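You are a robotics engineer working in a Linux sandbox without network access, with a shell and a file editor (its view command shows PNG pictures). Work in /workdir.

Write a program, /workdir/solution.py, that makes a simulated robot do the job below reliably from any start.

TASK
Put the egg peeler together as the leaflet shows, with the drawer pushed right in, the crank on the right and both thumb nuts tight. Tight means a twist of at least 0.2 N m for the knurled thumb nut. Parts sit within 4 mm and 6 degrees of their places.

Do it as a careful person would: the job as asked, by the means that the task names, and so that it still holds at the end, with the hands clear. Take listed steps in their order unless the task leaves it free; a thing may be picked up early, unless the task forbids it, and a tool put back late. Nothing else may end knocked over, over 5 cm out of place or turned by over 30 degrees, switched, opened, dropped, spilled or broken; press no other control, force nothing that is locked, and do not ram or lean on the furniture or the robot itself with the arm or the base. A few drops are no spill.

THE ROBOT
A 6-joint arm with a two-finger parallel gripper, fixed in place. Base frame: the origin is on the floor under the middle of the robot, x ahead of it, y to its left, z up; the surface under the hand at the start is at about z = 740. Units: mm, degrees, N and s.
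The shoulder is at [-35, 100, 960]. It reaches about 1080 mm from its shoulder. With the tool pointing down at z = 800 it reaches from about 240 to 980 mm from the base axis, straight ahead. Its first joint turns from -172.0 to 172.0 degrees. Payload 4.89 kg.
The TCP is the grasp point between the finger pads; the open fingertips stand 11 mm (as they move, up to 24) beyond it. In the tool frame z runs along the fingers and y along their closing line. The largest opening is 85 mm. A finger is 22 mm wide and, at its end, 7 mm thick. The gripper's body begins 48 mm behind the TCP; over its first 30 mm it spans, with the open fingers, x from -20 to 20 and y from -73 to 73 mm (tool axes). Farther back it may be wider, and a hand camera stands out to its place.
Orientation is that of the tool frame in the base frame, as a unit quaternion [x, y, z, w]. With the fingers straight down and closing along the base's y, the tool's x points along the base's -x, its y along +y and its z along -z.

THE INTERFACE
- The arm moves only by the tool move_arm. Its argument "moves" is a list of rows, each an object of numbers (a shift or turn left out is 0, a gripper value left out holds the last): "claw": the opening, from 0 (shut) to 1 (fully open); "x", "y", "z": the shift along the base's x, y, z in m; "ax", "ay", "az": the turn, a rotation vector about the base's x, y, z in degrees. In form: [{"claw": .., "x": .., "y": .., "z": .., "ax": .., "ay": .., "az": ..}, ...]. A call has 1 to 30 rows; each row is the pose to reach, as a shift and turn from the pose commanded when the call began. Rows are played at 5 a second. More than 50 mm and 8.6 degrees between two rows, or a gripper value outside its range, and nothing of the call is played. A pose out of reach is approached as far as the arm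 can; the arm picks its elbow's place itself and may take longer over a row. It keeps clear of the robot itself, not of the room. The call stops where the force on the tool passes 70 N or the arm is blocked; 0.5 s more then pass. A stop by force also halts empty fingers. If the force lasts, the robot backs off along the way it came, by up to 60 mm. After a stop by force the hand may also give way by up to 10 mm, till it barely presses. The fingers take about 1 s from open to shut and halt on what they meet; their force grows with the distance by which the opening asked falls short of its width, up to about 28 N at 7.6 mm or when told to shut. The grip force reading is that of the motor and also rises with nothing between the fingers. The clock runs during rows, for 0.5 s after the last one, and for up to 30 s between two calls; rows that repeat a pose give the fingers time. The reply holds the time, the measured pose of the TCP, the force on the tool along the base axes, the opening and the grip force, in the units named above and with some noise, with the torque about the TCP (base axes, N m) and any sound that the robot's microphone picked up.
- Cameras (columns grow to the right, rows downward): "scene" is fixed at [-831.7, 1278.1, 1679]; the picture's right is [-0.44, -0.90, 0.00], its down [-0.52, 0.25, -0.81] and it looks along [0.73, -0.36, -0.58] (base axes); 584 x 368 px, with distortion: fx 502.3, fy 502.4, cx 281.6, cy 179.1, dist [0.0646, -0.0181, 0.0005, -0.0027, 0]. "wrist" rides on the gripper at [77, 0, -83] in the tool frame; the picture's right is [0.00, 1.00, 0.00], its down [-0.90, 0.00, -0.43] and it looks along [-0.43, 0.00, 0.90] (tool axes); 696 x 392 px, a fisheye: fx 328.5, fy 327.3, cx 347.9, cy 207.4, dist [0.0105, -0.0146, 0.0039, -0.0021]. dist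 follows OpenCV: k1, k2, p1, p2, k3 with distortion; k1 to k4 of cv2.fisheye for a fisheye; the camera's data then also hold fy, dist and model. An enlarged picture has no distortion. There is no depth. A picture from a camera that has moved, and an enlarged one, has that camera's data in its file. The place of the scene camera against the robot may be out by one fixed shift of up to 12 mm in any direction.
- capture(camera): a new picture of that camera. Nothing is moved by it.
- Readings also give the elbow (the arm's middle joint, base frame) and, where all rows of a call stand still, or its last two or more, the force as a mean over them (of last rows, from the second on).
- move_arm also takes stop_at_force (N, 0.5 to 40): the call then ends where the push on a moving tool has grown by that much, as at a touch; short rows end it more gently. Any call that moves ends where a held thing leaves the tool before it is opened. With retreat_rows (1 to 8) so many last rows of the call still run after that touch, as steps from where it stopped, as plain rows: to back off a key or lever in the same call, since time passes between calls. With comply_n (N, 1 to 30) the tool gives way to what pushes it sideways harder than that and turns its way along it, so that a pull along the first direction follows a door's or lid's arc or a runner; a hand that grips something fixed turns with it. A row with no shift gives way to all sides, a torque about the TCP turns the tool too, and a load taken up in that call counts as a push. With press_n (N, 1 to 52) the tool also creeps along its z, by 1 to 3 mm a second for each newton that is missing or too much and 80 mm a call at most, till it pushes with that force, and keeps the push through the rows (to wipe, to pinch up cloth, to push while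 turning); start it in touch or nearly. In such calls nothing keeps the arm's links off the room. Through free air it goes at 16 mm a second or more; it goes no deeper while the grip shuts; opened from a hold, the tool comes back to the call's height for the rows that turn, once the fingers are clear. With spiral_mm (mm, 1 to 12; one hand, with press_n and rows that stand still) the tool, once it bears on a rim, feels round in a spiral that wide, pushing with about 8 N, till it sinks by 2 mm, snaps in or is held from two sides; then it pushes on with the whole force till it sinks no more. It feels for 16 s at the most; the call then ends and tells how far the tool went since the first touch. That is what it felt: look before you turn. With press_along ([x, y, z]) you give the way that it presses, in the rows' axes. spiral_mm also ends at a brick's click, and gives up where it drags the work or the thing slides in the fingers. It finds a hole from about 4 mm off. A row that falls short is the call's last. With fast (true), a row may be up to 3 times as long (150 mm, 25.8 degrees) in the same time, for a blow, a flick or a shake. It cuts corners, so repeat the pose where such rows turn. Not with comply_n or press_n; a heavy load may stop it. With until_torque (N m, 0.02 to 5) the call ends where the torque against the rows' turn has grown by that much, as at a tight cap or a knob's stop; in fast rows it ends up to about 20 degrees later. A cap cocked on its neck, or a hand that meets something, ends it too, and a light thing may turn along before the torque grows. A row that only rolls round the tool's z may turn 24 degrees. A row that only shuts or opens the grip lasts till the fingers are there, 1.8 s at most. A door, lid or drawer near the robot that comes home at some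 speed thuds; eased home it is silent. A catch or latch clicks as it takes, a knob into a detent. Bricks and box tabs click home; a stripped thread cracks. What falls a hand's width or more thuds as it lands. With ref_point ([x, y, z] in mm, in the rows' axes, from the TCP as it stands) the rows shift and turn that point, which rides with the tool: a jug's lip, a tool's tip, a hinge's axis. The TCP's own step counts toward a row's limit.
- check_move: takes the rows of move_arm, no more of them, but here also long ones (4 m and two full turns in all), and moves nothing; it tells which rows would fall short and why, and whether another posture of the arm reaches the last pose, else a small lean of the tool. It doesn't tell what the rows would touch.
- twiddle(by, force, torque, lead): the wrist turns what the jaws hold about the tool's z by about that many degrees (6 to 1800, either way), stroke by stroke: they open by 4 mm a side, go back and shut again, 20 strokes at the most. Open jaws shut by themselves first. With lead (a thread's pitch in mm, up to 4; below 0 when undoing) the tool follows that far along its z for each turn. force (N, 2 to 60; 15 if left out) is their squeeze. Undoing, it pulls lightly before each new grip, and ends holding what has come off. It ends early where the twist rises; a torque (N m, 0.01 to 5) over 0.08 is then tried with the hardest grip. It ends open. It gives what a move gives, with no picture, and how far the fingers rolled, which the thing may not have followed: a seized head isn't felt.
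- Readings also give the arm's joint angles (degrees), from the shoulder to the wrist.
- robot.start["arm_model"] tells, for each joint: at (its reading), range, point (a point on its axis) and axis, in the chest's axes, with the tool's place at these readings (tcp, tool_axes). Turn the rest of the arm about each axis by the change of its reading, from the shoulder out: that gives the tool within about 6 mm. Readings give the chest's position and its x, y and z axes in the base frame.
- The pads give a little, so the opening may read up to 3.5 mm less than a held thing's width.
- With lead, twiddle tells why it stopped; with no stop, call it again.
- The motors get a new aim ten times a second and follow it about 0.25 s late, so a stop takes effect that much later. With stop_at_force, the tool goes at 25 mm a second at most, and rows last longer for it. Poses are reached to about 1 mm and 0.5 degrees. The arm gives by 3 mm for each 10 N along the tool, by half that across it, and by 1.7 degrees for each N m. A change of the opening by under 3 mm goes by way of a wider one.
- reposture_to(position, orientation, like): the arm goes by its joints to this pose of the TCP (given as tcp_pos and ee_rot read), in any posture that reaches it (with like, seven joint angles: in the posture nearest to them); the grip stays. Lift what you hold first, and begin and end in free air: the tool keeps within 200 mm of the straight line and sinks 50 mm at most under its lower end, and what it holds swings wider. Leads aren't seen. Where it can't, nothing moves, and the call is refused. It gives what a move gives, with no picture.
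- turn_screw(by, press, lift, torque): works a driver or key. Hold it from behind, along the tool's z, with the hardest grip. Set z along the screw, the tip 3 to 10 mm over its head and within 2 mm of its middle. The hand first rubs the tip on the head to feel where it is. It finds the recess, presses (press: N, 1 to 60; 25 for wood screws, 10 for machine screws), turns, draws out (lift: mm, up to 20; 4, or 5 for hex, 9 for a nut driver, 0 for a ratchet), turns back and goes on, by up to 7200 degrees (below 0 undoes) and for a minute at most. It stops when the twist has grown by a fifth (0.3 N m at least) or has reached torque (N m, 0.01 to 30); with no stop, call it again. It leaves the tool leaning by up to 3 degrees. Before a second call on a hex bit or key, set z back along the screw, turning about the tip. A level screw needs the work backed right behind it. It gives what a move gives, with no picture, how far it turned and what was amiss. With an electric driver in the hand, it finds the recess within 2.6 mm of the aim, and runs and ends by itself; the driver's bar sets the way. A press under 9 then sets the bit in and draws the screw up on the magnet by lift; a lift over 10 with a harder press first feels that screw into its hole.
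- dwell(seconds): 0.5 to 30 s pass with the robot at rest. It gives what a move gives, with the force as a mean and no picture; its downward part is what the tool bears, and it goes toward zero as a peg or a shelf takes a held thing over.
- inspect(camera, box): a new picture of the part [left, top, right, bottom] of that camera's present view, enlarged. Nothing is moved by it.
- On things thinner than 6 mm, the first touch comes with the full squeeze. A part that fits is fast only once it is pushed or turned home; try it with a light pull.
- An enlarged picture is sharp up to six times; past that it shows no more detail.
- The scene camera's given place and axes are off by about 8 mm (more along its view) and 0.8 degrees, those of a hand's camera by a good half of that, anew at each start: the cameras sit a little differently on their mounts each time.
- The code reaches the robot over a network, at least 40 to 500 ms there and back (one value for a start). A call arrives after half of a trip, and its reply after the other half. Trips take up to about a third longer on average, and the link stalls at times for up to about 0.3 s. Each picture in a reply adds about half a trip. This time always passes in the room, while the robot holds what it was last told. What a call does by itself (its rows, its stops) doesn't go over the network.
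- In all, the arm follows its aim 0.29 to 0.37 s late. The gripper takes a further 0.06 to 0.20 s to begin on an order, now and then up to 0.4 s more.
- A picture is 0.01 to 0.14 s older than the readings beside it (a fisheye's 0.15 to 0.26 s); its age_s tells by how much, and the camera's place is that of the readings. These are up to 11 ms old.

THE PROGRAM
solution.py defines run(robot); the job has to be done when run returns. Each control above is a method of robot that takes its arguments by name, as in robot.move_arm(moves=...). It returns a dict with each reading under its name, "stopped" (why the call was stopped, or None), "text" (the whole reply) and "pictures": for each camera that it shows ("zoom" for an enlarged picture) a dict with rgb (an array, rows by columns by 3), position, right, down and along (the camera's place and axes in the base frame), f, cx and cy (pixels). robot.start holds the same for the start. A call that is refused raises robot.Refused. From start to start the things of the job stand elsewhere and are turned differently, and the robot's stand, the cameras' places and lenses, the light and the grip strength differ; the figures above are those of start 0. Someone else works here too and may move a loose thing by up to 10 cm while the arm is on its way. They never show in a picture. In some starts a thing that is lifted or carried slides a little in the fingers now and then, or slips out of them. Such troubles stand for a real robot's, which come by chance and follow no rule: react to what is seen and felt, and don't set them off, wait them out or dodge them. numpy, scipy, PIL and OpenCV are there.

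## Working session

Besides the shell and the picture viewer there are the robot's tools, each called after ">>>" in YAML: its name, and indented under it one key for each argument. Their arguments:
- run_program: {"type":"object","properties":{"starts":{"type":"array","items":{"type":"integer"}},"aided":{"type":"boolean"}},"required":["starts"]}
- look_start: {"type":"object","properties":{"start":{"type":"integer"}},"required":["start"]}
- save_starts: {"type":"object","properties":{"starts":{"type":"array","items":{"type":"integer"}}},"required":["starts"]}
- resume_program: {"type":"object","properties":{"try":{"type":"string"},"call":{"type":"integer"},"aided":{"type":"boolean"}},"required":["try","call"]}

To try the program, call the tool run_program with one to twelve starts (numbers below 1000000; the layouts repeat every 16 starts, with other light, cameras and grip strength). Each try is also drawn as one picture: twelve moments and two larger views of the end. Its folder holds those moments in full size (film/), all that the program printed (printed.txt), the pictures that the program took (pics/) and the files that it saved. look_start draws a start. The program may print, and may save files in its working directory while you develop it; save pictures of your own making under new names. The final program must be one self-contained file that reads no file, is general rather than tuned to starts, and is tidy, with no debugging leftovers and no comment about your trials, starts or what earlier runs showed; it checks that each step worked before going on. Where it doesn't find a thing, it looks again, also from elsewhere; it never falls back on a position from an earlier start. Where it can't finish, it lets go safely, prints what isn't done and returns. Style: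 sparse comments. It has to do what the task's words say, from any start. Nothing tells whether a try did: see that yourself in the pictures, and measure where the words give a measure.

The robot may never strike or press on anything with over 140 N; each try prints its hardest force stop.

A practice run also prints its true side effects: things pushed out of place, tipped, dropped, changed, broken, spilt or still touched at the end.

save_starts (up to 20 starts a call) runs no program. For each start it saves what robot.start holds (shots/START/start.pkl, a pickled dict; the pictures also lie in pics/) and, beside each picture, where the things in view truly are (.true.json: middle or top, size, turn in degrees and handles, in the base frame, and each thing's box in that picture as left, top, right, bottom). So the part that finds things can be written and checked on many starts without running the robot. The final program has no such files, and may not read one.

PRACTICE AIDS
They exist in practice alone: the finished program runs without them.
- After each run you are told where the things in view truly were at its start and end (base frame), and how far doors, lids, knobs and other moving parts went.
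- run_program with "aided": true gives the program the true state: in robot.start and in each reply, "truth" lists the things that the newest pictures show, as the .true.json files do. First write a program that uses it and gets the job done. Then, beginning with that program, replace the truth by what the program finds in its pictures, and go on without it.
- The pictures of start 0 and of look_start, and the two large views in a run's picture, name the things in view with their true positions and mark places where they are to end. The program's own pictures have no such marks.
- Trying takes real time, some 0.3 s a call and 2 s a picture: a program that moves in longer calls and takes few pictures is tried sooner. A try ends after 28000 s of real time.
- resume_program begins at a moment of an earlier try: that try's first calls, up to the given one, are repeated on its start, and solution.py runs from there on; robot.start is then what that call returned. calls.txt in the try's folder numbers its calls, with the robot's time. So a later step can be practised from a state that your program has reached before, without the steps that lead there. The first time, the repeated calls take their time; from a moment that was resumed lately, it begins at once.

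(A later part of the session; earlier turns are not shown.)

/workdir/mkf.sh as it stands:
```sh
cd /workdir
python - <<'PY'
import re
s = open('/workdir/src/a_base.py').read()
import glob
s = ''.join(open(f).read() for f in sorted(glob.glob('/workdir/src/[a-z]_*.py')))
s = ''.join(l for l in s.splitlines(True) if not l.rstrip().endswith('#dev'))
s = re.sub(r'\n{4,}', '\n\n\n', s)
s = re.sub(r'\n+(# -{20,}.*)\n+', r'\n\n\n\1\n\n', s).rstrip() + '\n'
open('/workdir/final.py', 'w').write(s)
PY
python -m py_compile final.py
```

```bash
cd /workdir; for d in runs/038_start*; do echo $d; grep -B1 "nudged\|confirm bearing" $d/log.txt | grep -v "^--"; grep " frame <" $d/log.txt; done | cut -c1-150
```

```text
runs/038_start132
  46   97.1 sunk False [-0.19  0.94  0.12] [ 0.13 -0.06  0.16] [-0.4  -0.9   2.43] [ 0.04 -0.04 -0.02]
  47   98.3 nudged [0.35 0.85 0.07] [0.53 0.75 3.1 ]
  48   99.3 nudged [0.35 0.85 0.07] [ 0.06 -0.22  2.9 ]
  54  107.2 confirm bearing bar <0.92 n430> [ 0.9   0.15  0.68  0.64 -0.25  0.34] 1.11 #3
  69  139.9 sunk False [0.63 0.02 0.38] [-0.14 -0.05 -0.  ] [-3.56 -1.65  2.96] [ 0.07 -0.    0.05]
  70  141.5 nudged [ 0.48 -0.48  0.33] [ 0.21 -0.08  3.  ]
  71  142.7 nudged [ 0.4  -0.55  0.33] [-0.6   0.81  2.8 ]
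  77  152.2 confirm bearing bar <0.96 n431> [-0.51 -0.02  0.52  0.38 -0.08  0.22] 0.74 #8
  39   82.7 frame <0.80 n838> [ 0.01  0.13 -0.    0.   -0.    0.01] #2
  62  125.3 frame <0.81 n693> [-0.08  0.18 -0.   -0.   -0.    0.04] #7
runs/038_start135
  46  101.2 sunk False [ 0.56  0.62 -0.19] [-0.22 -0.23  0.02] [-0.09 -1.16  3.54] [-0.01 -0.17  0.04]
  47  102.2 nudged [0.11 0.58 0.04] [ 1.   -0.39  0.6 ]
  48  103.8 nudged [ 0.86 -0.06 -0.17] [ 0.73 -0.68  1.8 ]
  54  112.9 confirm bearing bar <0.95 n393> [ 0.2   0.32 -0.02  0.62 -0.06  0.14] 0.43 #3
  69  145.5 sunk False [-0.46  0.05 -0.03] [ 0.04 -0.19 -0.01] [-0.59 -0.35  3.65] [-0.1   0.46 -0.08]
  70  146.4 nudged [-0.27 -0.37  0.15] [ 0.87 -0.68  3.8 ]
  71  147.9 nudged [ 0.41 -0.16  0.15] [0.04 0.92 0.8 ]
  77  156.3 confirm bearing bar <0.97 n391> [0.35 0.54 0.17 0.57 0.03 0.04] 0.60 #8
  39   86.0 frame <0.76 n834> [-0.19 -0.04 -0.   -0.    0.    0.09] #2
  62  130.3 frame <0.75 n675> [-0.14 -0.16  0.   -0.   -0.   -0.02] #7
runs/038_start140
  46  106.6 sunk False [0.67 0.04 0.18] [ 0.05 -0.23  0.12] [-2.51  0.19  1.54] [ 0.02 -0.08 -0.07]
  47  108.1 nudged [0.34 0.46 0.39] [-0.24 -2.19  2.7 ]
  48  109.5 nudged [0.27 0.39 0.39] [-0.15 -0.71  3.7 ]
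  54  119.5 confirm bearing bar <0.97 n391> [0.41 0.22 0.37 0.7  0.03 0.03] 0.57 #3
  69  153.8 sunk False [ 0.14 -0.05 -0.58] [-0.11 -0.54  0.08] [1.11 1.34 3.54] [-0.08 -0.12 -0.09]
  70  155.2 nudged [ 0.44  0.37 -0.05] [-0.05  1.49  0.8 ]
  71  156.7 nudged [ 0.49  0.33 -0.06] [-0.9   1.07  3.  ]
  77  165.4 confirm bearing bar <0.95 n401> [-0.35  0.23  0.82  0.58  0.19  0.18] 0.89 #8
  39   90.8 frame <0.74 n840> [ 0.07 -0.23  0.   -0.   -0.    0.04] #2
  62  137.9 frame <0.83 n741> [ 0.   -0.09  0.    0.    0.    0.08] #7
runs/038_start141
  46   96.0 sunk False [ 0.44  0.24 -0.09] [-0.03 -0.02 -0.1 ] [-2.02 -1.27  4.4 ] [-0.01  0.13 -0.14]
  47   97.0 nudged [ 0.44  0.4  -0.08] [-0.65 -0.97  2.1 ]
  48   98.0 nudged [ 0.44  0.4  -0.08] [-0.61  0.67  2.1 ]
  54  106.4 confirm bearing bar <0.96 n399> [ 0.48  0.47  0.67  0.79  0.14 -0.09] 0.91 #3
  69  138.9 sunk False [0.45 0.57 0.  ] [-0.11 -0.19 -0.01] [-0.01 -0.3   3.84] [-0.03  0.23  0.04]
  70  140.1 nudged [0.03 0.52 0.19] [0.18 0.26 1.1 ]
  71  141.4 nudged [0.37 0.3  0.09] [ 0.5  -0.01  2.6 ]
  77  149.4 confirm bearing bar <0.97 n394> [ 0.25  0.54 -0.2   0.36 -0.14  0.01] 0.58 #8
  39   81.3 frame <0.78 n825> [ 0.05  0.11 -0.   -0.    0.    0.03] #2
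  62  124.4 frame <0.75 n661> [-0.19 -0.25 -0.   -0.   -0.   -0.05] #7
```

```bash
cd /workdir; sh mkf.sh; python lint.py final.py | tail -6; wc final.py; grep -n "#" final.py; sed -n 1,94p src/b_shapes.py; cat src/c_vision.py
```

```text
unused local k in genexpr
unused local top in drag
unused globals ['run']
unused attrs ['__iter__']
unknown attrs ['CELL', 'HALF', 'TURN', 'TURNS']
long lines []
  2316  14432 116530 final.py
106:# ---------------------------------------------------------------- shapes
376:# ---------------------------------------------------------------- fitting shapes to pictures
563:# ---------------------------------------------------------------- finding things on the table
950:# ---------------------------------------------------------------- the arm
1080:            # The motors land about their aim, so the mean landing tells where that aim is.
1168:# ---------------------------------------------------------------- what lies where
1171:# A fallen part is righted in stages. These are the pitches and rolls at which it may be let go, with their costs.
1454:# ---------------------------------------------------------------- choosing a grip
1620:# ---------------------------------------------------------------- planning room for the drawer
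1734:# ---------------------------------------------------------------- picking, carrying and seating
1964:# ---------------------------------------------------------------- the leaflet's steps
1968:TIGHT = (0.3,) * 4 + (0.24,) * 4  # N m, call by call: a weak grip slips before the higher twist

# ---------------------------------------------------------------- shapes

class Shape:
    """Edges that show in a picture, and the solids that hide them. Edges added while by_hue is set ignore shading."""

    def __init__(self, name, step=4.0):
        self.name, self.step, self.by_hue, self.hues = name, step, False, np.zeros(0, bool)
        self.points, self.tangents, self.radii = np.zeros((0, 3)), np.zeros((0, 3)), np.zeros(0)
        self.boxes, self.rods = [], []

    def curve(self, points, tangents, radius=0.0):
        self.points = np.vstack([self.points, points])
        self.tangents = np.vstack([self.tangents, unit(np.broadcast_to(tangents, np.shape(points)))])
        self.radii = np.r_[self.radii, np.full(len(points), radius)]
        self.hues = np.r_[self.hues, np.full(len(points), self.by_hue)]

    def line(self, a, b, radius=0.0, step=None):
        a, b = np.array(a, float), np.array(b, float)
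        n = max(1, int(round(norm(b - a) / (step or self.step))))
        self.curve(a + np.outer((np.arange(n) + 0.5) / n, b - a), b - a, radius)

    def path(self, corners, step=None):
        for a, b in zip(corners, corners[1:]):
            self.line(a, b, step=step)

    def ring(self, centre, radius, axes=(X, Y), span=(0, 360), tube=0.0, step=1.5):
        n = max(2, int(radius * np.radians(span[1] - span[0]) / step))
        t = np.radians(span[0] + (np.arange(n) + 0.5) / n * (span[1] - span[0]))[:, None]
        u, v = axes
        self.curve(centre + radius * (np.cos(t) * u + np.sin(t) * v), np.cos(t) * v - np.sin(t) * u, tube)

    def solid(self, x, y, z):
        self.boxes.append(np.sort(np.array([x, y, z], float), axis=1).T)

    def block(self, x, y, z, step=None):
        self.solid(x, y, z)
        for a, b in itertools.combinations(itertools.product(x, y, z), 2):
            if np.count_nonzero(np.subtract(a, b)) == 1:
                self.line(a, b, step=step)

    def rod(self, a, b, radius, step=None):
        self.rods.append((np.array(a, float), np.array(b, float), radius))
        self.line(a, b, radius, step)

    def hides(self, points, eye, skin=0.35):
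        ray = eye - points
        ray[np.abs(ray) < 1e-9] = 1e-9
        hidden = np.zeros(len(points), bool)
        for low, high in self.boxes:
            t0, t1 = (low + skin - points) / ray, (high - skin - points) / ray
            hidden |= np.minimum(t0, t1).max(1).clip(0) < np.maximum(t0, t1).min(1).clip(None, 1)
        for a, b, radius in self.rods:
            axis, length = unit(b - a), norm(b - a)
            h, dh = (points - a) @ axis, ray @ axis + 1e-9
            p, d = points - a - np.outer(h, axis), ray - np.outer(dh, axis)
            dd, pd = (d * d).sum(1) + 1e-9, (p * d).sum(1)
            root = np.sqrt((pd ** 2 - dd * ((p * p).sum(1) - (radius - skin) ** 2)).clip(0))
            t0, t1 = (skin - h) / dh, (length - skin - h) / dh
            first = np.maximum((-pd - root) / dd, np.minimum(t0, t1)).clip(0)
            hidden |= first < np.minimum((-pd + root) / dd, np.maximum(t0, t1)).clip(None, 1)
        return hidden

    def outline(self, eye):
        """The edge points seen from eye, with their tangents; a tube gives its two flanks."""
        tube = self.radii > 0
        centres, along, radius = self.points[tube], self.tangents[tube], self.radii[tube, None]
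        toward = eye - centres
        toward -= along * (toward * along).sum(1, keepdims=True)
        sine = (radius / (norm(toward)[:, None] + 1e-9)).clip(0, 1)
        near = centres + radius * sine * unit(toward)
        side = radius * np.sqrt(1 - sine ** 2) * np.cross(along, unit(toward))
        points = np.vstack([self.points[~tube], near + side, near - side])
        tangents = np.vstack([self.tangents[~tube], along, along])
        seen = ~self.hides(points, eye) & (np.abs((tangents * unit(eye - points)).sum(1)) < 0.96)
        return points[seen], tangents[seen], np.r_[self.hues[~tube], self.hues[tube], self.hues[tube]][seen]


class Turned:
    """A shape in other axes, so that a fit shifts and turns it along those."""

    def __init__(self, shape, local):
        self.shape, self.local, self.points = shape, local, apply(local, shape.points)

    def outline(self, eye):
        points, tangents, hues = self.shape.outline(apply(inv(self.local), eye))
        return apply(self.local, points), tangents @ self.local[:3, :3].T, hues


WALL_TOP, WALL_IN, WALL_OUT, HALF_DEPTH, FLOOR = 125.0, 103.0, 120.9, 64.9, 8.0
FRONT_TOP, BACK_TOP, PANEL_IN, OPENING_TOP = 98.0, 100.0, 61.2, 48.3
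POST_X, POST_Y, STUD_TOP, PIN_TOP = 112.0, 55.0, 155.0, 145.0
ROLLER_Y, ROLLER_SLOT, SPIRAL_Y, SPIRAL_SLOT, SLOT_HALF = 16.5, 81.4, 39.0, 108.2, 4.6
GUARD_Y, GUARD_SEAT, CRANK, HUB_TOP = -40.0, 96.4, 45.0, 89.0

# ---------------------------------------------------------------- fitting shapes to pictures

CAMERA = np.array([[0, -0.9025, -0.4308, 77], [1, 0, 0, 0], [0, -0.4308, 0.9025, -83], [0, 0, 0, 1]])


class View:
    """A picture with its camera; mount is the error of the camera's seat, in its own axes."""

    def __init__(self, picture, tcp=None, gap=85.0, mount=np.eye(4)):
        self.rgb, self.hand, self.gap = np.asarray(picture['rgb']), None, gap
        self.given = np.eye(4)
        axes = np.array([picture['right'], picture['down'], picture['along']], float).T
        self.given[:3, :3], self.given[:3, 3] = Rotation.from_matrix(axes).as_matrix(), picture['position']
        if tcp is not None:
            self.hand = self.given @ inv(CAMERA)
            self.hand[:3, 3] = tcp
            self.given = self.hand @ CAMERA
        self.focal = np.array([picture['f'], picture.get('fy', picture['f'])], float)
        self.centre = np.array([picture['cx'], picture['cy']], float)
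        self.model, self.dist = picture.get('model'), picture.get('dist')
        self.T = self.given @ mount
        self.tones = np.log(cv2.GaussianBlur(self.rgb.astype(np.float32), (0, 0), 0.9) + 25)

    @property
    def eye(self):
        return self.T[:3, 3]

    def pixels(self, v):
        k = self.dist
        if self.model == 'fisheye':
            r = norm(v[..., :2]) + 1e-9
            t = np.arctan2(r, v[..., 2]).clip(0, 1.3)
            xy = v[..., :2] * (t * np.polyval([*k[3::-1], 1], t * t) / r)[..., None]
        else:
            xy = v[..., :2] / v[..., 2:].clip(1e-3)
            if self.model:
                xy = xy * np.polyval([k[1], k[0], 1], (xy * xy).sum(-1).clip(0, 1.5))[..., None]
        return xy * self.focal + self.centre

    def project(self, points):
        return self.pixels(apply(inv(self.T), points))

    def rays(self, uv):
        bent, k = (np.asarray(uv, float) - self.centre) / self.focal, self.dist
        size = r = norm(bent) + 1e-9
        if self.model:
            for _ in range(5):
                r = size / np.polyval([*k[3::-1], 1] if self.model == 'fisheye' else [k[1], k[0], 1], r * r)
        t = r if self.model == 'fisheye' else np.arctan(r)
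        return np.concatenate([bent * (np.sin(t) / size)[..., None], np.cos(t)[..., None]], -1) @ self.T[:3, :3].T

    def on_level(self, uv, z):
        rays = self.rays(uv)
        return self.eye + rays * ((z - self.eye[2]) / np.minimum(rays[..., 2], -0.02))[..., None]

    def inside(self, uv, margin=3.0):
        height, width = self.rgb.shape[:2]
        ok = (uv > margin).all(-1) & (uv[..., 0] < width - 1 - margin) & (uv[..., 1] < height - 1 - margin)
        return ok & (norm((uv - self.centre) / self.focal) < 1.0) if self.model == 'fisheye' else ok

    def hidden(self, points, others=()):
        hidden = np.zeros(len(points), bool)
        hand = [] if self.hand is None else [(hand_shape(self.gap), self.hand)]
        for shape, T in [*others, *hand]:
            hidden |= shape.hides(apply(inv(T), points), apply(inv(T), self.eye))
        return hidden


def sample(image, uv):
    uv = uv.astype(np.float32)
    return cv2.remap(image, uv[..., 0], uv[..., 1], cv2.INTER_LINEAR, borderMode=cv2.BORDER_REPLICATE)


class Probes:
    """Edge strength across each visible edge point of a shape, and how the point moves with the pose."""

    def __init__(self, shape, T, view, reach, others=(), thin=1):
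        points, tangents, hues = (a[::thin] for a in shape.outline(apply(inv(T), view.eye)))
        world = apply(T, points)
        keep = view.inside(view.project(world)) & ~view.hidden(world, others)
        points, tangents, hues = points[keep], tangents[keep], hues[keep]
        self.count = len(points)
        if not self.count:
            return
        M = inv(view.T) @ T
        local = apply(M, points)
        self.uv = view.pixels(local)
        along = unit(view.pixels(local + 0.1 * tangents @ M[:3, :3].T) - self.uv)
        self.across = along[:, ::-1] * [1, -1]
        slope = np.stack([((view.pixels(local + 0.01 * e) - self.uv) * self.across).sum(1) * 100
                          for e in (X, Y, Z)], 1)
        self.scale = norm(slope)
        own = slope @ M[:3, :3]
        self.by_pose = np.c_[own, np.radians(np.cross(points, own))]
        self.by_mount = -np.c_[slope, np.radians(np.cross(local, slope))]
        self.half = int(np.clip(reach * np.median(self.scale), 4, 150))
        steps = np.arange(-self.half - 1, self.half + 2)[None, :, None]
        line = self.uv[:, None] + steps * self.across[:, None]
        strips = np.array([sample(view.tones, line + k * along[:, None]) for k in (-1.5, 0, 1.5)])
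        strips[:, hues] = 2.5 * (strips[:, hues] - 0.9 * strips[:, hues].mean(-1, keepdims=True))
        a, b, c = strips
        mean = (a + b + c) / 3
        self.slope = norm(mean[:, 2:] - mean[:, :-2]) / 2
        clean = (self.slope - 0.5 * norm(c - a)[:, 1:-1] / 3).clip(0) * view.inside(line[:, 1:-1], 1)
        self.strength = clean ** 2 / (clean ** 2 + 0.022 ** 2)

    def offsets(self, spread):
        """The nearest good edge to each point, in pixels, and its weight."""
        g = self.slope
        peak = (g[:, 1:-1] >= g[:, :-2]) & (g[:, 1:-1] > g[:, 2:])
        steps = np.arange(1 - self.half, self.half)
        merit = peak * self.strength[:, 1:-1] * g[:, 1:-1] ** 0.3 / (1 + (steps / spread[:, None]) ** 2)
        rows, best = np.arange(self.count), merit.argmax(1)
        left, mid, right = (g[rows, best + k] for k in range(3))
        fine = (0.5 * (left - right) / (left - 2 * mid + right - 1e-9)).clip(-0.5, 0.5)
        return steps[best] + fine, self.strength[rows, best + 1] * peak[rows, best]


class Fit:
    """A pose, with the share of its count of edge points that lie on edges in the pictures."""

    def __init__(self, T, support=0.0, count=0, mount=None):
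        self.T, self.support, self.count, self.mount, self.merit = T, support, count, mount, 0.0


def scan(shape, T, views, spans, steps, others=()):
    """The pose on a grid about T at which most edge points meet an edge."""
    grid = np.array(list(itertools.product(*(np.arange(-int(s / h), int(s / h) + 1) * h
                                             for s, h in zip(spans, steps)))), np.float32)
    lever = np.radians(norm(shape.points).max())
    reach, blur = norm(spans[:3]) + lever * norm(spans[3:]), 0.4 * max(steps[:3])
    total = np.zeros(len(grid))
    for view in views:
        p = Probes(shape, T, view, reach, others, max(1, len(shape.points) // 250))
        if p.count:
            width = max(1, int(round(blur * np.median(p.scale))))
            peaks = p.strength * (p.slope >= ndimage.maximum_filter1d(p.slope, 3, axis=1))
            soft = ndimage.gaussian_filter1d(ndimage.maximum_filter1d(peaks, 2 * width + 1, axis=1), width, axis=1)
            soft = np.pad(soft - 0.5 * ndimage.uniform_filter1d(soft, 12 * width + 1, axis=1), ((0, 0), (1, 1)))
            at = np.rint(grid @ p.by_pose.T.astype(np.float32) + p.half + 1).astype(np.int32).clip(0, 2 * p.half + 2)
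            total += soft[np.arange(p.count), at].sum(1)
    total -= 1e-3 * norm(grid)
    return T @ twist(grid[total.argmax()].astype(float))


def refine(shape, T, views, freedom, others=(), spreads=(2.0, 1.2, 0.7, 0.4, 0.3, 0.3), mount=None):
    """Least squares on the edges. freedom holds each axis's prior spread; a given mount is fitted too."""
    weight = 1 / np.maximum(np.r_[freedom, [8] * 3, [1] * 3], 1e-3) ** 2
    size, start, fit = 6 if mount is None else 12, T, Fit(T)
    for spread in spreads:
        rows, errors, weights, hits = [], [], [], []
        for view in views:
            p = Probes(shape, T, view, 3 * spread, others)
            if p.count:
                wide = np.maximum(spread * p.scale, 0.7)
                offset, good = p.offsets(wide)
                rows.append(np.c_[p.by_pose, p.by_mount][:, :size])
                errors.append(offset)
                weights.append(good / (1 + (offset / wide) ** 2) ** 2 / (4 * wide ** 2))
                hits.append(good * (np.abs(offset) < np.maximum(0.6 * p.scale, 1.0)))
        if not rows:
            return Fit(T)
        J, e, w, hit = map(np.concatenate, (rows, errors, weights, hits))
        drift = np.r_[untwist(inv(start) @ T), np.zeros(6) if mount is None else untwist(mount)]
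        H = J.T @ (J * w[:, None]) + np.diag(weight[:size])
        d = np.linalg.solve(H, J.T @ (w * e) - (weight * drift)[:size])
        T = T @ twist(d)
        if mount is not None:
            mount = mount @ twist(d[6:])
            for view in views:
                view.T = view.given @ mount
        fit = Fit(T, float(hit.mean()), len(hit), mount)
    return fit



def settle(shape, T, views, others=()):
    """The fit of a part that may lie any way up, from a rough pose."""
    level, axes = levelled(shape, T)
    levers = [norm(np.cross(level.points, axis)).max() for axis in (X, Y, Z)]
    steps = np.r_[1.2, 1.2, 2, np.degrees(1.5 / np.maximum(levers, 20))]
    for spans in ((4, 4, 3, 0, 0, 3), (0, 2, 3, 5, 3, 0), (3, 3, 0, 0, 0, 3)):
        axes = scan(level, axes, views, 1.01 * steps * spans, steps, others)
    fit = refine(level, axes, views, [4] * 3 + [8] * 3, others, (2, 1.5, 1.0, 0.7, 0.4, 0.3))
    fit.T = fit.T @ level.local
    return fit
```

```bash
cd /workdir; grep -v '#dev$' src/f_bench.py
```

```text
# ---------------------------------------------------------------- what lies where

WOOD_TOP, STAND_TOP = 23.0, 6.0
# A fallen part is righted in stages. These are the pitches and rolls at which it may be let go, with their costs.
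STAGES = {NUT: [(12, 0, 0.3), (24, 0, 0.6), (80, 0, 2.3), (90, 0, 2), (100, 0, 2.3), (180, 0, 8)],
          FUNNEL: [(90, 0, 2), (180, 0, 8)], BAR: [(90, 0, 2), (0, 90, 2)], PIPE: [(0, 90, 0)]}


class Part:
    """A loose part. A fallen one may lie any way up; bumps are where the fingers met something on the way to it."""

    def __init__(self, shape, T, fallen=False):
        self.shape, self.T, self.fallen, self.stubborn, self.bumps = shape, T, fallen, 0.0, np.zeros((0, 4))

    def __iter__(self):
        return iter((self.shape, self.T))

    @property
    def centre(self):
        return apply(self.T, middle(self.shape))

    def matches(self, other):
        return self.shape is other.shape and norm(self.centre - other.centre) < 10

    def found_at(self, T, table):
        """Takes the pose, of those that look alike, which is nearest to a plain rest or to the last one."""
        shape, kind = self.shape, KINDS[self.shape]
        if shape is ROLLER:
            T = pose(*T[:3, 3], heading(T), -np.degrees(np.arcsin(T[2, 0])))
        if not kind.period:
            T = pose(*T[:3, 3], bearing(T[:, 2]), tilt(T))
        if shape in (GUARD, BAR):
            T = min(T, rolled_over(shape, T, 180), key=lambda T: norm((T - self.T)[:2, 3]) - 200 * T[2, 2])
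        height = min(np.add([kind.on_table[2, 3], *kind.heights], table), key=lambda z: abs(z - T[2, 3]))
        rest = pose(*apply(T, middle(shape))[:2], height, heading(T)) @ pose(*-middle(shape)[:2])
        self.fallen = norm(apply(rest, shape.points) - apply(T, shape.points)).max() > 3
        self.T = T if self.fallen else rest


def frame_box(F):
    return apply(F, list(itertools.product((-WALL_OUT, WALL_OUT), (-HALF_DEPTH, HALF_DEPTH), (0, WALL_TOP))))


class Bench:
    """The frame, the parts in it and about it, and maps of the rest of the table."""

    def __init__(self, arm):
        self.arm, self.F, self.loose, self.fitted, self.astray = arm, None, [], [], []
        self.missing = [kind.shape for kind in KINDS.values() for _ in range(kind.count)]
        self.tours, self.calibrated = 0, False

    @property
    def table(self):
        return TABLE if self.F is None else self.F[2, 3]

    @property
    def top(self):
        """The level of the highest thing that the hand passes over."""
        return max(apply(T, shape.points)[:, 2].max() for shape, T in self.built())

    def built(self):
        return [(FRAME, self.F), *((shape, self.F @ T) for shape, T in self.fitted)]

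    def things(self, but=None):
        return [*self.built()[but is FRAME:], *(part for part in self.loose if part is not but)]

    def tour(self):
        """Whole pictures from three arcs over the table; each tour takes them from other places."""
        arm, views = self.arm, []
        aside, inward = (0, 11, -11, 22, -22)[self.tours % 5], 50 * (self.tours % 2)
        self.tours += 1
        for radius, pitch, fan in ((520, -3, (-28, 0, 28)), (690, 0, (22, 0, -22)), (865, 8, (-30, -10, 10, 30))):
            for angle in np.add(fan, aside):
                T = arm.within_reach(tool(arm.polar(radius - inward, angle, TABLE + 310), arm.middle + angle, pitch))
                if views:
                    arm.go(T, rest=2)
                else:
                    arm.travel(T, TABLE + 310, gap=6, rest=2)
                views.append(arm.look())
        return views

    def views(self, centre, points, sides, hang=None):
        """Pictures of the points. A held part hangs so far under the tool; without one the fingers are opened."""
        arm, views = self.arm, []
        floor = max(TABLE + 230, self.top + 36 + (hang or 24) if self.calibrated else 0)
        for turn, pitch, distance in sides:
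            T = arm.viewpoint(centre, distance, arm.outward(centre) + turn, pitch, floor)
            if T is not None:
                arm.travel(T, floor + 20, gap=None if hang else MAX_GAP, rest=2)
                views.append(arm.look(points))
        return views

    def frame_views(self, F, sides, hang=None):
        return self.views(apply(F, 90 * Z), footprint(FRAME, F, 15 * self.calibrated), sides, hang)

    def find_frame(self, wide):
        """Finds the frame and, by it, how the camera sits on the hand."""
        centre = self.arm.polar(720, 0, TABLE)
        rough = Survey(wide, TABLE, centre).frame(Grid([centre], 620, 3))
        rough = self.F if rough is None else rough
        if rough is None:
            return
        views = self.frame_views(rough, ((-140, -30, 280), (-75, 0, 250), (0, -25, 340), (0, 15, 240), (75, 0, 250)))
        fit = calibrate(rough, views[2::-1] + views[3:], wide)
        if fit.support > 0.5:
            self.F, self.arm.mount, self.calibrated = fit.T, fit.mount, True

    def follow_frame(self, guess, hang=None):
        """Measures the frame anew near the guess; returns whether it is there."""
        views = self.frame_views(guess, ((-75, 0, 230), (0, -10, 260), (75, 0, 230)), hang)
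        T = scan(FRAME, guess, views, (30, 30, 0, 0, 0, 12), (2, 2, 1, 1, 1, 1.5))
        others = [(shape, T @ seat) for shape, seat in self.fitted]
        fit = refine(FRAME, T, views, (5, 5, 0, 0, 0, 3), others)
        if fit.support > 0.45:
            self.F = fit.T
        return fit.support > 0.45

    def survey(self, needed):
        """Finds the frame and the loose parts, and looks again from elsewhere while a needed one is missing."""
        wide, placed = [], False
        for _ in range(3):
            wide += self.tour()
            if not placed:
                placed = self.calibrated and self.follow_frame(self.F)
            if not placed:
                self.calibrated = False
                self.find_frame(wide)
                placed = self.calibrated
            if placed:
                self.read(wide)
                if not any(map(self.lost, needed)):
                    return
        if not placed:
            raise Trouble('the frame is not to be seen')

    def of(self, shape):
        return [part for part in self.loose if part.shape is shape]

    def lost(self, shape):
        return len(self.of(shape)) < self.missing.count(shape)

    def book(self, shape, seat):
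        self.fitted.append((shape, seat))
        self.missing.remove(shape)
        self.astray = [part for part in self.astray if self.lost(part.shape)]

    def read(self, views):
        centre, before = self.arm.polar(720, 0, self.table), self.loose
        grid = self.grid = Grid([centre], 620, 3)
        survey = Survey(views, self.table, centre)
        survey.mask(frame_box(self.F))
        radius = norm(grid.xy - self.arm.shoulder[:2])
        allowed = (radius > 330) & (radius < 1200) & ~grid.hull(footprint(FRAME, self.F, 3))
        self.loose = [Part(*found) for found in survey.parts(self.missing, grid, allowed, self.built())]
        self.astray += [part for part in before
                        if part.fallen or self.lost(part.shape) and not any(map(part.matches, self.loose))]
        known = [part for part in before if part not in self.astray]
        for part in list(self.astray):
            if self.seek(part, known, views) or not self.lost(part.shape):
                self.astray.remove(part)
                known.append(part)
        self.map_table(Survey(views, self.table, centre))

    def seek(self, part, known, views):
        """Looks for a part that may have fallen: in the wide pictures, and then closely."""
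        shape, last, fits = part.shape, np.r_[part.centre[:2], self.table], []
        kept = [other for other in self.loose if other.shape is not shape or any(map(other.matches, known))]
        others, places = [*self.built(), *kept], [last, *(last + 330 * direction(a) for a in range(0, 360, 60))]
        places[1:1] = [other.centre for other in self.loose if other not in kept]
        for place in places:
            near = sorted(views[-20:], key=lambda view: norm(view.on_level(0.8 * view.centre, self.table) - place))
            if 300 < norm(place[:2] - self.arm.shoulder[:2]) < 1200 and all(fit.merit < 0.14 for fit in fits):
                fits.append(Survey(near[:5], self.table, place).seek(KINDS[shape], place, 250, others))
        hints = [(fit.T, 80) for fit in sorted(fits, key=lambda fit: -fit.merit)[:2] if fit.merit > 0.06]
        if norm(last - self.F[:3, 3]) < 125:
            hints.insert(0, (part.T, 80))
        found = self.examine(part, [*hints, (part.T, 140)], others)
        if found:
            self.loose = [*kept, part]
        return found

    def examine(self, part, hints, others):
        """Finds a part, any way up, in pictures from several sides; each hint is a pose and a radius about it."""
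        shape, merit, best = part.shape, 0.13, None
        for guess, radius in hints:
            centre = apply(guess, middle(shape))
            centre[2] = self.table + 15 if radius > 100 else centre[2]
            size = max(radius, radius - 50 + norm(shape.points - middle(shape)).max())
            sides = [(turn, pitch, 200 + size / 2) for turn, pitch in ((-100, 12), (0, -25), (0, 18), (100, 12))]
            views = self.views(centre, centre + rectangle((-size, size), (-size, size)), sides)
            if len(views) < 2:
                continue
            fit = Survey(views, self.table, centre).seek(KINDS[shape], centre, radius, others, [guess])
            if fit.merit > merit:
                merit, best = fit.merit, fit.T
            if merit > 0.26:
                break
        if best is not None:
            part.found_at(best, self.table)
        return best is not None

    def map_table(self, survey):
        """Tells the open table from wooden rests and from unknown things, which count as tall."""
        grid, base = self.grid, self.arm.shoulder * [1, 1, 0]
        boxes = [frame_box(self.F), *(footprint(*part) for part in self.loose)]
        wood = ndimage.binary_opening(survey.share(grid.level(self.table + 12), WOOD) > 0.5, disc(1))
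        labels, _ = ndimage.label(wood)
        near = labels[grid.distance(grid.hull(np.vstack(boxes))) < 60]
        self.wood = ndimage.binary_fill_holes(wood & np.isin(labels, near))
        tops = np.where(areas(self.wood) * grid.cell ** 2 > 15000, STAND_TOP, WOOD_TOP)
        self.rests = np.dstack([grid.xy, self.table + tops, 0 * tops])[self.wood][::2]
        known = np.any([self.wood, *(grid.hull(footprint(*thing)) for thing in self.things())], 0)
        bare = survey.bare(grid)
        table = areas(ndimage.binary_opening(bare, disc(4))) * grid.cell ** 2 > 30000
        other = ~table & (grid.distance(known) > 16) & (grid.distance(survey.screened(grid, boxes)) > 8)
        labels, _ = ndimage.label(other, np.ones((3, 3)))
        rough = np.bincount(labels.ravel(), ~bare.ravel())[labels] * grid.cell ** 2
        centres = np.array([T[:3, 3] for _, T in self.things()])
        beyond = grid.hull(np.vstack([*boxes, base + 1.8 * (centres - base)]))
        unknown = areas((labels > 0) & (rough > 3000) & beyond) * grid.cell ** 2 > 3000
        outward = grid.xy - base[:2]
        unknown = np.any([unknown[grid.index(base[:2] + k * outward)] for k in np.arange(1, 0.8, -0.01)], 0)
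        self.unknown = (grid.distance(grid.distance(unknown) > 60) > 60) & beyond & ~known
        self.open = beyond & ~self.unknown & ~self.wood
        heights = np.minimum(60 + 2.0 * grid.distance(~self.unknown), 270)
        self.tall = np.dstack([grid.xy, self.table + heights, 0 * heights])[::3, ::3][self.unknown[::3, ::3]]

    def obstacles(self, but=None, wood=True):
        """Points with radii that outline all things."""
        points = [np.c_[apply(T, shape.points), shape.radii] for shape, T in self.things(but)]
        if wood:
            points.append(np.insert(self.grid.level(self.table + WOOD_TOP)[self.wood][::3], 3, 0, axis=1))
        return np.vstack([*points, self.tall])

    def covered(self, part):
        """Whether another loose part reaches over this one."""
        own = apply(part.T, part.shape.points)
        others = [apply(other.T, other.shape.points) for other in self.loose if other is not part]
        points = np.vstack([own[:0], *others])
        return (self.grid.hull(own)[self.grid.index(points)] & (points[:, 2] > own[:, 2].max() + 5)).any()

    def free_places(self, part, frames):
        """Poses on the open table for the part, with costs, away from the frame at any of these poses."""
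        grid, shape, kind = self.grid, part.shape, KINDS[part.shape]
        if shape is GUARD:
            return []
        taken = np.any([~self.open, *(grid.hull(footprint(FRAME, F)) for F in frames)], 0)
        taken |= norm(grid.xy - self.arm.shoulder[:2]) > 960
        if shape is not DRAWER:
            front = -250 if DRAWER in self.missing else -80
            taken |= grid.hull(apply(frames[-1], rectangle((-170, 170), (front, 65))))
        for other in self.loose:
            if other.fallen and other is not part:
                taken |= grid.hull(footprint(*other, 50))
                if other.shape is GUARD and shape is not PIPE:
                    taken |= grid.hull(apply(self.F, rectangle((-230, 230), (-480, -150))))
        room = grid.distance(np.any([taken, *(grid.hull(footprint(*thing)) for thing in self.things(part))], 0))
        tall = self.unknown | grid.hull(footprint(FRAME, self.F)) | grid.hull(footprint(FRAME, frames[-1]))
        elbow = grid.distance(tall)
        cells = grid.level(self.table)[::4, ::4].reshape(-1, 3)
        cells = cells[np.abs(norm(cells[:, :2] - self.arm.shoulder[:2]) - 645) < 245]
        rests = [] if shape is PIPE else [(kind.on_table, 0)]
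        stages = STAGES.get(shape, ()) if part.fallen else [(0, 90, 16)] * (shape is PIPE)
        for (pitch, roll, extra), sign in itertools.product(stages, (-1, 1)):
            rest = tipped(shape, sign * pitch, sign * roll)
            no_gain = tilt(rest) > 45 and norm(np.abs(rest[2, :3]) - np.abs(part.T[2, :3])) < 0.7
            rests.append((rest, extra + 7 * (no_gain and shape is not PIPE)))
        low, high = np.sort(footprint(shape, rests[0][0]), axis=0)[[0, -1]]
        patch = rectangle(*(np.linspace(a, b, 2 + int((b - a) / 15)) for a, b in zip(low[:2], high[:2])))
        places, far, wide = [], 760 if part.fallen else 840, 70 if part.fallen else 35
        for yaw in range(0, 360, 15 if kind.period else 45):
            T = pose(yaw=yaw)
            margin = room[grid.index(cells[:, None] + apply(T, patch))].min(1)
            pinch = cells + apply(T, (0, -70 * (shape is DRAWER), 0))
            radius = norm(pinch - self.arm.polar(0, 0, self.table))
            cost = (1.4 * (1 - margin / wide).clip(0) + 0.03 * (100 - elbow[grid.index(pinch)]).clip(0)
                    + norm(cells - part.T[:3, 3]) / 600 + 0.01 * (radius - far).clip(0))
            order = np.argsort(cost + 100 * (margin <= 10))
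            order = order[np.sort(np.unique(cells[order] // 100, axis=0, return_index=True)[1])[:4]]
            for i, (rest, extra) in itertools.product(order[margin[order] > 10], rests):
                P = pose(*cells[i]) @ T @ rest
                awkward = 1 + P[:3, 2] @ direction(self.arm.outward(cells[i])) + 3 * ((P.T @ part.T)[2, 2] > 0.8)
                places.append((P, cost[i] + extra + awkward * (lean(P) > 45)))
        return sorted(places, key=lambda place: place[1])[:None if part.fallen else 30]
```

```bash
cd /workdir; sh mkf.sh && cp final.py solution.py && cp final.py sol_039_final.py && rm -rf src_039 && cp -r src src_039; grep -n "note(\|traceback\|open(\|pickle\|truth" solution.py; grep -n "def bar" -A10 solution.py | tail -12
```

```text
--
2173:    def bar(self, home):
2174-        """Both bars go against the same side of their posts, so that their holes match the pipe's legs."""
2175-        seat = self.take(BAR, [(pose(-BAR_PLAY) @ home @ flip, 0) for flip in FLIPS], 50)
2176-        self.insert(seat, STUD_TOP - WALL_TOP, apply(inv(seat), seat[:3, 3] - POST_Y * Y), 0.2)
2177-        for reach in (3.5, 2):
2178-            self.hand.nudge(reach * X, 3)
2179-        self.hand.let_go()
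2180-        return home
2181-
2182-    def nut(self, home):
2183-        loose = raised(home, NUT_LOOSE - BAR_TOP)
```

>>> run_program:
  starts: [142,143,144,145,146,147,148,149]

```text
start 142: the program ran to its end; ended at 1142 s after 318 calls; force stops 0; side effects: none; picture: runs/039_start142/film.png
truly, at the start (base frame, mm): egg peeler frame middle [331.0, 700.0, 817.0], turned -47.0 degrees; shell drawer middle [168.0, 562.0, 757.0], turned -50.0 degrees; rubber roller middle [63.0, 818.0, 761.0], turned 62.0 degrees; rubber roller middle [119.0, 787.0, 761.0], turned 62.0 degrees; feed spiral with crank middle [-55.0, 898.0, 752.0], turned 33.0 degrees; bearing bar middle [559.0, 758.0, 748.0], turned -137.0 degrees; bearing bar middle [307.0, 398.0, 748.0], turned 131.0 degrees; copper spray pipe middle [493.0, 349.0, 790.0], turned 45.0 degrees; water funnel middle [366.0, 360.0, 773.0], turned -146.0 degrees; splash guard middle [558.0, 284.0, 783.0], turned 45.0 degrees; knurled thumb nut middle [415.0, 478.0, 747.0], turned 66.0 degrees; knurled thumb nut middle [386.0, 524.0, 747.0], turned -172.0 degrees; funnel block middle [516.0, 516.0, 750.0], turned -45.0 degrees; drying stand middle [525.0, 317.0, 752.0], turned -45.0 degrees
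truly, at the end (base frame, mm): egg peeler frame middle [331.0, 700.0, 817.0], turned -47.0 degrees; shell drawer middle [323.0, 692.0, 765.0], turned -47.0 degrees; rubber roller middle [343.0, 710.0, 825.0], turned 133.0 degrees; rubber roller middle [319.0, 688.0, 825.0], turned 133.0 degrees; feed spiral with crank middle [375.0, 712.0, 833.0], turned -47.0 degrees; bearing bar middle [255.0, 782.0, 873.0], turned 133.0 degrees; bearing bar middle [407.0, 617.0, 873.0], turned 133.0 degrees; copper spray pipe middle [331.0, 699.0, 910.0], turned 133.0 degrees; water funnel middle [331.0, 699.0, 971.0], turned -118.0 degrees; splash guard middle [302.0, 673.0, 873.0], turned 133.0 degrees; knurled thumb nut middle [214.0, 744.0, 888.0], turned 38.0 degrees; knurled thumb nut middle [367.0, 580.0, 888.0], turned 166.0 degrees
The egg peeler is put together.

start 143: the program ran to its end; ended at 1216 s after 635 calls; force stops 0; side effects: none; picture: runs/039_start143/film.png
truly, at the start (base frame, mm): egg peeler frame middle [361.0, 650.0, 817.0], turned 119.0 degrees; shell drawer middle [114.0, 543.0, 757.0], turned -49.0 degrees; rubber roller middle [18.0, 767.0, 761.0], turned 33.0 degrees; rubber roller middle [200.0, 758.0, 755.0], turned -137.0 degrees; feed spiral with crank middle [-82.0, 864.0, 752.0], turned 57.0 degrees; bearing bar middle [264.0, 390.0, 748.0], turned -117.0 degrees; bearing bar middle [367.0, 291.0, 748.0], turned 143.0 degrees; copper spray pipe middle [557.0, 404.0, 790.0], turned 47.0 degrees; water funnel middle [576.0, 685.0, 773.0], turned 81.0 degrees; splash guard middle [624.0, 341.0, 783.0], turned 47.0 degrees; knurled thumb nut middle [305.0, 458.0, 747.0], turned -85.0 degrees; knurled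 thumb nut middle [455.0, 394.0, 747.0], turned -20.0 degrees; drying stand middle [590.0, 373.0, 752.0], turned -43.0 degrees; funnel block middle [481.0, 481.0, 750.0], turned -45.0 degrees
truly, at the end (base frame, mm): egg peeler frame middle [360.0, 772.0, 817.0], turned 53.0 degrees; shell drawer middle [423.0, 541.0, 762.0], turned 31.0 degrees; rubber roller middle [18.0, 767.0, 761.0], turned 33.0 degrees; rubber roller middle [200.0, 758.0, 755.0], turned -137.0 degrees; feed spiral with crank middle [-82.0, 864.0, 752.0], turned 57.0 degrees; bearing bar middle [264.0, 390.0, 748.0], turned -117.0 degrees; bearing bar middle [367.0, 291.0, 748.0], turned 143.0 degrees; copper spray pipe middle [557.0, 404.0, 790.0], turned 47.0 degrees; water funnel middle [576.0, 685.0, 773.0], turned 81.0 degrees; splash guard middle [624.0, 341.0, 783.0], turned 47.0 degrees; knurled thumb nut middle [305.0, 458.0, 747.0], turned -85.0 degrees; knurled thumb nut middle [455.0, 394.0, 747.0], turned -20.0 degrees; leaflet middle [158.0, 1083.0, 873.0], turned -44.0 degrees; funnel block middle [481.0, 481.0, 750.0], turned -45.0 degrees
drawer: the shell drawer is not in the fingers
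drawer: the frame is not to be seen
drawer: the frame is not to be seen
drawer: the frame is not to be seen
drawer: the frame is not to be seen
drawer: the frame is not to be seen
drawer: the frame is not to be seen
Not done: drawer, front roller, back roller, feed spiral, left bar, right bar, left nut, right nut, splash guard, spray pipe, funnel

start 144: the program ran to its end; ended at 970 s after 331 calls; force stops 0; side effects: none; picture: runs/039_start144/film.png
truly, at the start (base frame, mm): egg peeler frame middle [332.0, 825.0, 817.0], turned -172.0 degrees; shell drawer middle [150.0, 631.0, 757.0], turned -71.0 degrees; rubber roller middle [-31.0, 820.0, 761.0], turned 47.0 degrees; rubber roller middle [16.0, 776.0, 761.0], turned 47.0 degrees; feed spiral with crank middle [-72.0, 925.0, 752.0], turned 44.0 degrees; bearing bar middle [273.0, 522.0, 748.0], turned -50.0 degrees; bearing bar middle [307.0, 456.0, 748.0], turned 107.0 degrees; copper spray pipe middle [432.0, 404.0, 790.0], turned 57.0 degrees; water funnel middle [578.0, 619.0, 773.0], turned 8.0 degrees; splash guard middle [510.0, 355.0, 783.0], turned 57.0 degrees; knurled thumb nut middle [368.0, 619.0, 747.0], turned 16.0 degrees; knurled thumb nut middle [369.0, 522.0, 747.0], turned -46.0 degrees; drying stand middle [470.0, 380.0, 752.0], turned -33.0 degrees; funnel block middle [446.0, 587.0, 750.0], turned -45.0 degrees
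truly, at the end (base frame, mm): egg peeler frame middle [261.0, 784.0, 817.0], turned -51.0 degrees; shell drawer middle [252.0, 778.0, 765.0], turned -51.0 degrees; rubber roller middle [274.0, 796.0, 825.0], turned 129.0 degrees; rubber roller middle [248.0, 775.0, 825.0], turned 129.0 degrees; feed spiral with crank middle [302.0, 789.0, 833.0], turned -51.0 degrees; bearing bar middle [191.0, 871.0, 873.0], turned -51.0 degrees; bearing bar middle [331.0, 696.0, 873.0], turned 129.0 degrees; copper spray pipe middle [261.0, 784.0, 909.0], turned 129.0 degrees; water funnel middle [261.0, 785.0, 971.0], turned 32.0 degrees; splash guard middle [230.0, 759.0, 873.0], turned 129.0 degrees; knurled thumb nut middle [288.0, 663.0, 888.0], turned -19.0 degrees; knurled thumb nut middle [148.0, 837.0, 888.0], turned -77.0 degrees
The egg peeler is put together.

start 145: the program ran to its end; ended at 1258 s after 368 calls; force stops 0; side effects: none; picture: runs/039_start145/film.png
truly, at the start (base frame, mm): egg peeler frame middle [427.0, 731.0, 817.0], turned 104.0 degrees; shell drawer middle [288.0, 546.0, 757.0], turned -33.0 degrees; rubber roller middle [124.0, 780.0, 761.0], turned 44.0 degrees; rubber roller middle [168.0, 734.0, 761.0], turned 44.0 degrees; feed spiral with crank middle [19.0, 872.0, 752.0], turned 45.0 degrees; bearing bar middle [364.0, 417.0, 748.0], turned -46.0 degrees; bearing bar middle [443.0, 423.0, 748.0], turned -47.0 degrees; copper spray pipe middle [521.0, 370.0, 790.0], turned 62.0 degrees; water funnel middle [659.0, 685.0, 773.0], turned 140.0 degrees; splash guard middle [602.0, 326.0, 783.0], turned 62.0 degrees; knurled thumb nut middle [431.0, 486.0, 747.0], turned -26.0 degrees; knurled thumb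 nut middle [512.0, 508.0, 747.0], turned -164.0 degrees; drying stand middle [561.0, 349.0, 752.0], turned -28.0 degrees
truly, at the end (base frame, mm): egg peeler frame middle [394.0, 746.0, 817.0], turned 21.0 degrees; shell drawer middle [398.0, 736.0, 765.0], turned 21.0 degrees; rubber roller middle [388.0, 761.0, 825.0], turned 21.0 degrees; rubber roller middle [400.0, 730.0, 825.0], turned 21.0 degrees; feed spiral with crank middle [405.0, 788.0, 833.0], turned 21.0 degrees; bearing bar middle [291.0, 705.0, 873.0], turned 22.0 degrees; bearing bar middle [499.0, 787.0, 873.0], turned 22.0 degrees; copper spray pipe middle [395.0, 746.0, 909.0], turned -158.0 degrees; water funnel middle [395.0, 746.0, 971.0], turned 146.0 degrees; splash guard middle [411.0, 710.0, 873.0], turned 21.0 degrees; knurled thumb nut middle [310.0, 654.0, 888.0], turned -52.0 degrees; knurled thumb nut middle [519.0, 736.0, 888.0], turned -159.0 degrees
left bar: it slipped out of the fingers
The egg peeler is put together.

start 146: the program ran to its end; ended at 1011 s after 308 calls; force stops 0; side effects: none; picture: runs/039_start146/film.png
truly, at the start (base frame, mm): egg peeler frame middle [338.0, 764.0, 817.0], turned -104.0 degrees; shell drawer middle [109.0, 663.0, 757.0], turned 136.0 degrees; rubber roller middle [45.0, 937.0, 761.0], turned 50.0 degrees; rubber roller middle [94.0, 895.0, 761.0], turned 50.0 degrees; feed spiral with crank middle [-129.0, 946.0, 752.0], turned 64.0 degrees; bearing bar middle [266.0, 463.0, 748.0], turned -162.0 degrees; bearing bar middle [631.0, 365.0, 748.0], turned -78.0 degrees; copper spray pipe middle [424.0, 453.0, 790.0], turned 45.0 degrees; water funnel middle [453.0, 590.0, 778.0], turned -21.0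 degrees; splash guard middle [489.0, 387.0, 783.0], turned 45.0 degrees; knurled thumb nut middle [283.0, 544.0, 747.0], turned 68.0 degrees; knurled thumb nut middle [366.0, 577.0, 747.0], turned -70.0 degrees
truly, at the end (base frame, mm): egg peeler frame middle [289.0, 765.0, 817.0], turned -59.0 degrees; shell drawer middle [279.0, 760.0, 765.0], turned -59.0 degrees; rubber roller middle [302.0, 774.0, 825.0], turned 121.0 degrees; rubber roller middle [275.0, 758.0, 825.0], turned 121.0 degrees; feed spiral with crank middle [331.0, 762.0, 833.0], turned -59.0 degrees; bearing bar middle [347.0, 669.0, 873.0], turned 121.0 degrees; bearing bar middle [232.0, 861.0, 873.0], turned -59.0 degrees; copper spray pipe middle [290.0, 765.0, 909.0], turned 121.0 degrees; water funnel middle [290.0, 765.0, 971.0], turned -5.0 degrees; splash guard middle [255.0, 745.0, 873.0], turned 121.0 degrees; knurled thumb nut middle [299.0, 641.0, 888.0], turned 12.0 degrees; knurled thumb nut middle [184.0, 834.0, 888.0], turned -107.0 degrees
The egg peeler is put together.

start 147: the program ran to its end; ended at 1094 s after 373 calls; force stops 0; side effects: none; picture: runs/039_start147/film.png
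truly, at the start (base frame, mm): egg peeler frame middle [406.0, 815.0, 817.0], turned -44.0 degrees; shell drawer middle [231.0, 594.0, 757.0], turned -39.0 degrees; rubber roller middle [68.0, 828.0, 761.0], turned 72.0 degrees; rubber roller middle [313.0, 699.0, 755.0], turned 132.0 degrees; feed spiral with crank middle [-28.0, 930.0, 752.0], turned 38.0 degrees; bearing bar middle [348.0, 468.0, 748.0], turned 129.0 degrees; bearing bar middle [394.0, 388.0, 748.0], turned -31.0 degrees; copper spray pipe middle [583.0, 471.0, 790.0], turned 47.0 degrees; water funnel middle [592.0, 809.0, 773.0], turned 142.0 degrees; splash guard middle [651.0, 409.0, 783.0], turned 47.0 degrees; knurled thumb nut middle [509.0, 672.0, 747.0], turned 21.0 degrees; knurled thumb nut middle [426.0, 533.0, 747.0], turned -36.0 degrees; funnel block middle [516.0, 587.0, 750.0], turned -45.0 degrees; drying stand middle [616.0, 441.0, 752.0], turned -43.0 degrees
truly, at the end (base frame, mm): egg peeler frame middle [327.0, 762.0, 817.0], turned -29.0 degrees; shell drawer middle [322.0, 752.0, 765.0], turned -29.0 degrees; rubber roller middle [319.0, 748.0, 825.0], turned 151.0 degrees; rubber roller middle [335.0, 776.0, 825.0], turned 151.0 degrees; feed spiral with crank middle [365.0, 779.0, 833.0], turned -29.0 degrees; bearing bar middle [229.0, 816.0, 873.0], turned 150.0 degrees; bearing bar middle [425.0, 706.0, 873.0], turned -30.0 degrees; copper spray pipe middle [327.0, 761.0, 909.0], turned 151.0 degrees; water funnel middle [327.0, 761.0, 971.0], turned 143.0 degrees; splash guard middle [307.0, 726.0, 873.0], turned 151.0 degrees; knurled thumb nut middle [397.0, 659.0, 888.0], turned -20.0 degrees; knurled thumb nut middle [202.0, 769.0, 888.0], turned -42.0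 degrees
drawer: the fingers met something above the rubber roller
The egg peeler is put together.

start 148: the program ran to its end; ended at 1063 s after 351 calls; force stops 0; side effects: none; picture: runs/039_start148/film.png
truly, at the start (base frame, mm): egg peeler frame middle [748.0, 383.0, 817.0], turned 48.0 degrees; shell drawer middle [527.0, 450.0, 757.0], turned -90.0 degrees; rubber roller middle [575.0, 742.0, 761.0], turned -9.0 degrees; rubber roller middle [565.0, 678.0, 761.0], turned -9.0 degrees; feed spiral with crank middle [579.0, 857.0, 752.0], turned 0.0 degrees; bearing bar middle [426.0, 409.0, 748.0], turned -4.0 degrees; bearing bar middle [499.0, 169.0, 748.0], turned -76.0 degrees; copper spray pipe middle [704.0, 85.0, 790.0], turned 7.0 degrees; water funnel middle [777.0, 191.0, 778.0], turned -103.0 degrees; splash guard middle [715.0, -6.0, 783.0], turned 7.0 degrees; knurled thumb nut middle [605.0, 214.0, 747.0], turned -18.0 degrees; knurled thumb nut middle [657.0, 174.0, 747.0], turned 84.0 degrees; drying stand middle [710.0, 40.0, 752.0], turned -83.0 degrees; funnel block middle [777.0, 191.0, 750.0], turned -103.0 degrees
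truly, at the end (base frame, mm): egg peeler frame middle [748.0, 409.0, 817.0], turned -49.0 degrees; shell drawer middle [739.0, 402.0, 765.0], turned -49.0 degrees; rubber roller middle [760.0, 419.0, 825.0], turned -49.0 degrees; rubber roller middle [736.0, 399.0, 825.0], turned -49.0 degrees; feed spiral with crank middle [796.0, 420.0, 833.0], turned -49.0 degrees; bearing bar middle [822.0, 324.0, 873.0], turned -49.0 degrees; bearing bar middle [675.0, 493.0, 873.0], turned -49.0 degrees; copper spray pipe middle [749.0, 409.0, 909.0], turned 131.0 degrees; water funnel middle [749.0, 409.0, 971.0], turned -77.0 degrees; splash guard middle [717.0, 383.0, 873.0], turned -49.0 degrees; knurled thumb nut middle [780.0, 289.0, 888.0], turned -17.0 degrees; knurled thumb nut middle [633.0, 457.0, 888.0], turned 94.0 degrees
drawer: the fingers met something above the shell drawer
The egg peeler is put together.

start 149: the program ran to its end; ended at 952 s after 301 calls; force stops 0; side effects: none; picture: runs/039_start149/film.png
truly, at the start (base frame, mm): egg peeler frame middle [309.0, 757.0, 817.0], turned -42.0 degrees; shell drawer middle [182.0, 612.0, 757.0], turned -44.0 degrees; rubber roller middle [123.0, 899.0, 761.0], turned 49.0 degrees; rubber roller middle [172.0, 858.0, 761.0], turned 49.0 degrees; feed spiral with crank middle [-56.0, 944.0, 752.0], turned 54.0 degrees; bearing bar middle [328.0, 454.0, 748.0], turned -44.0 degrees; bearing bar middle [279.0, 472.0, 748.0], turned -34.0 degrees; copper spray pipe middle [514.0, 467.0, 790.0], turned 37.0 degrees; water funnel middle [483.0, 671.0, 778.0], turned -58.0 degrees; splash guard middle [569.0, 394.0, 783.0], turned 37.0 degrees; knurled thumb nut middle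 [399.0, 572.0, 747.0], turned 104.0 degrees; knurled thumb nut middle [393.0, 462.0, 747.0], turned -46.0 degrees; drying stand middle [541.0, 431.0, 752.0], turned -53.0 degrees
truly, at the end (base frame, mm): egg peeler frame middle [326.0, 776.0, 817.0], turned -20.0 degrees; shell drawer middle [322.0, 766.0, 765.0], turned -20.0 degrees; rubber roller middle [319.0, 761.0, 825.0], turned -20.0 degrees; rubber roller middle [330.0, 792.0, 825.0], turned -20.0 degrees; feed spiral with crank middle [360.0, 801.0, 833.0], turned -20.0 degrees; bearing bar middle [221.0, 814.0, 873.0], turned -20.0 degrees; bearing bar middle [432.0, 739.0, 873.0], turned -20.0 degrees; copper spray pipe middle [326.0, 777.0, 909.0], turned 160.0 degrees; water funnel middle [325.0, 777.0, 971.0], turned -167.0 degrees; splash guard middle [313.0, 739.0, 873.0], turned -20.0 degrees; knurled thumb nut middle [202.0, 762.0, 888.0], turned 101.0 degrees; knurled thumb nut middle [413.0, 687.0, 888.0], turned 2.0 degrees
The egg peeler is put together.
```

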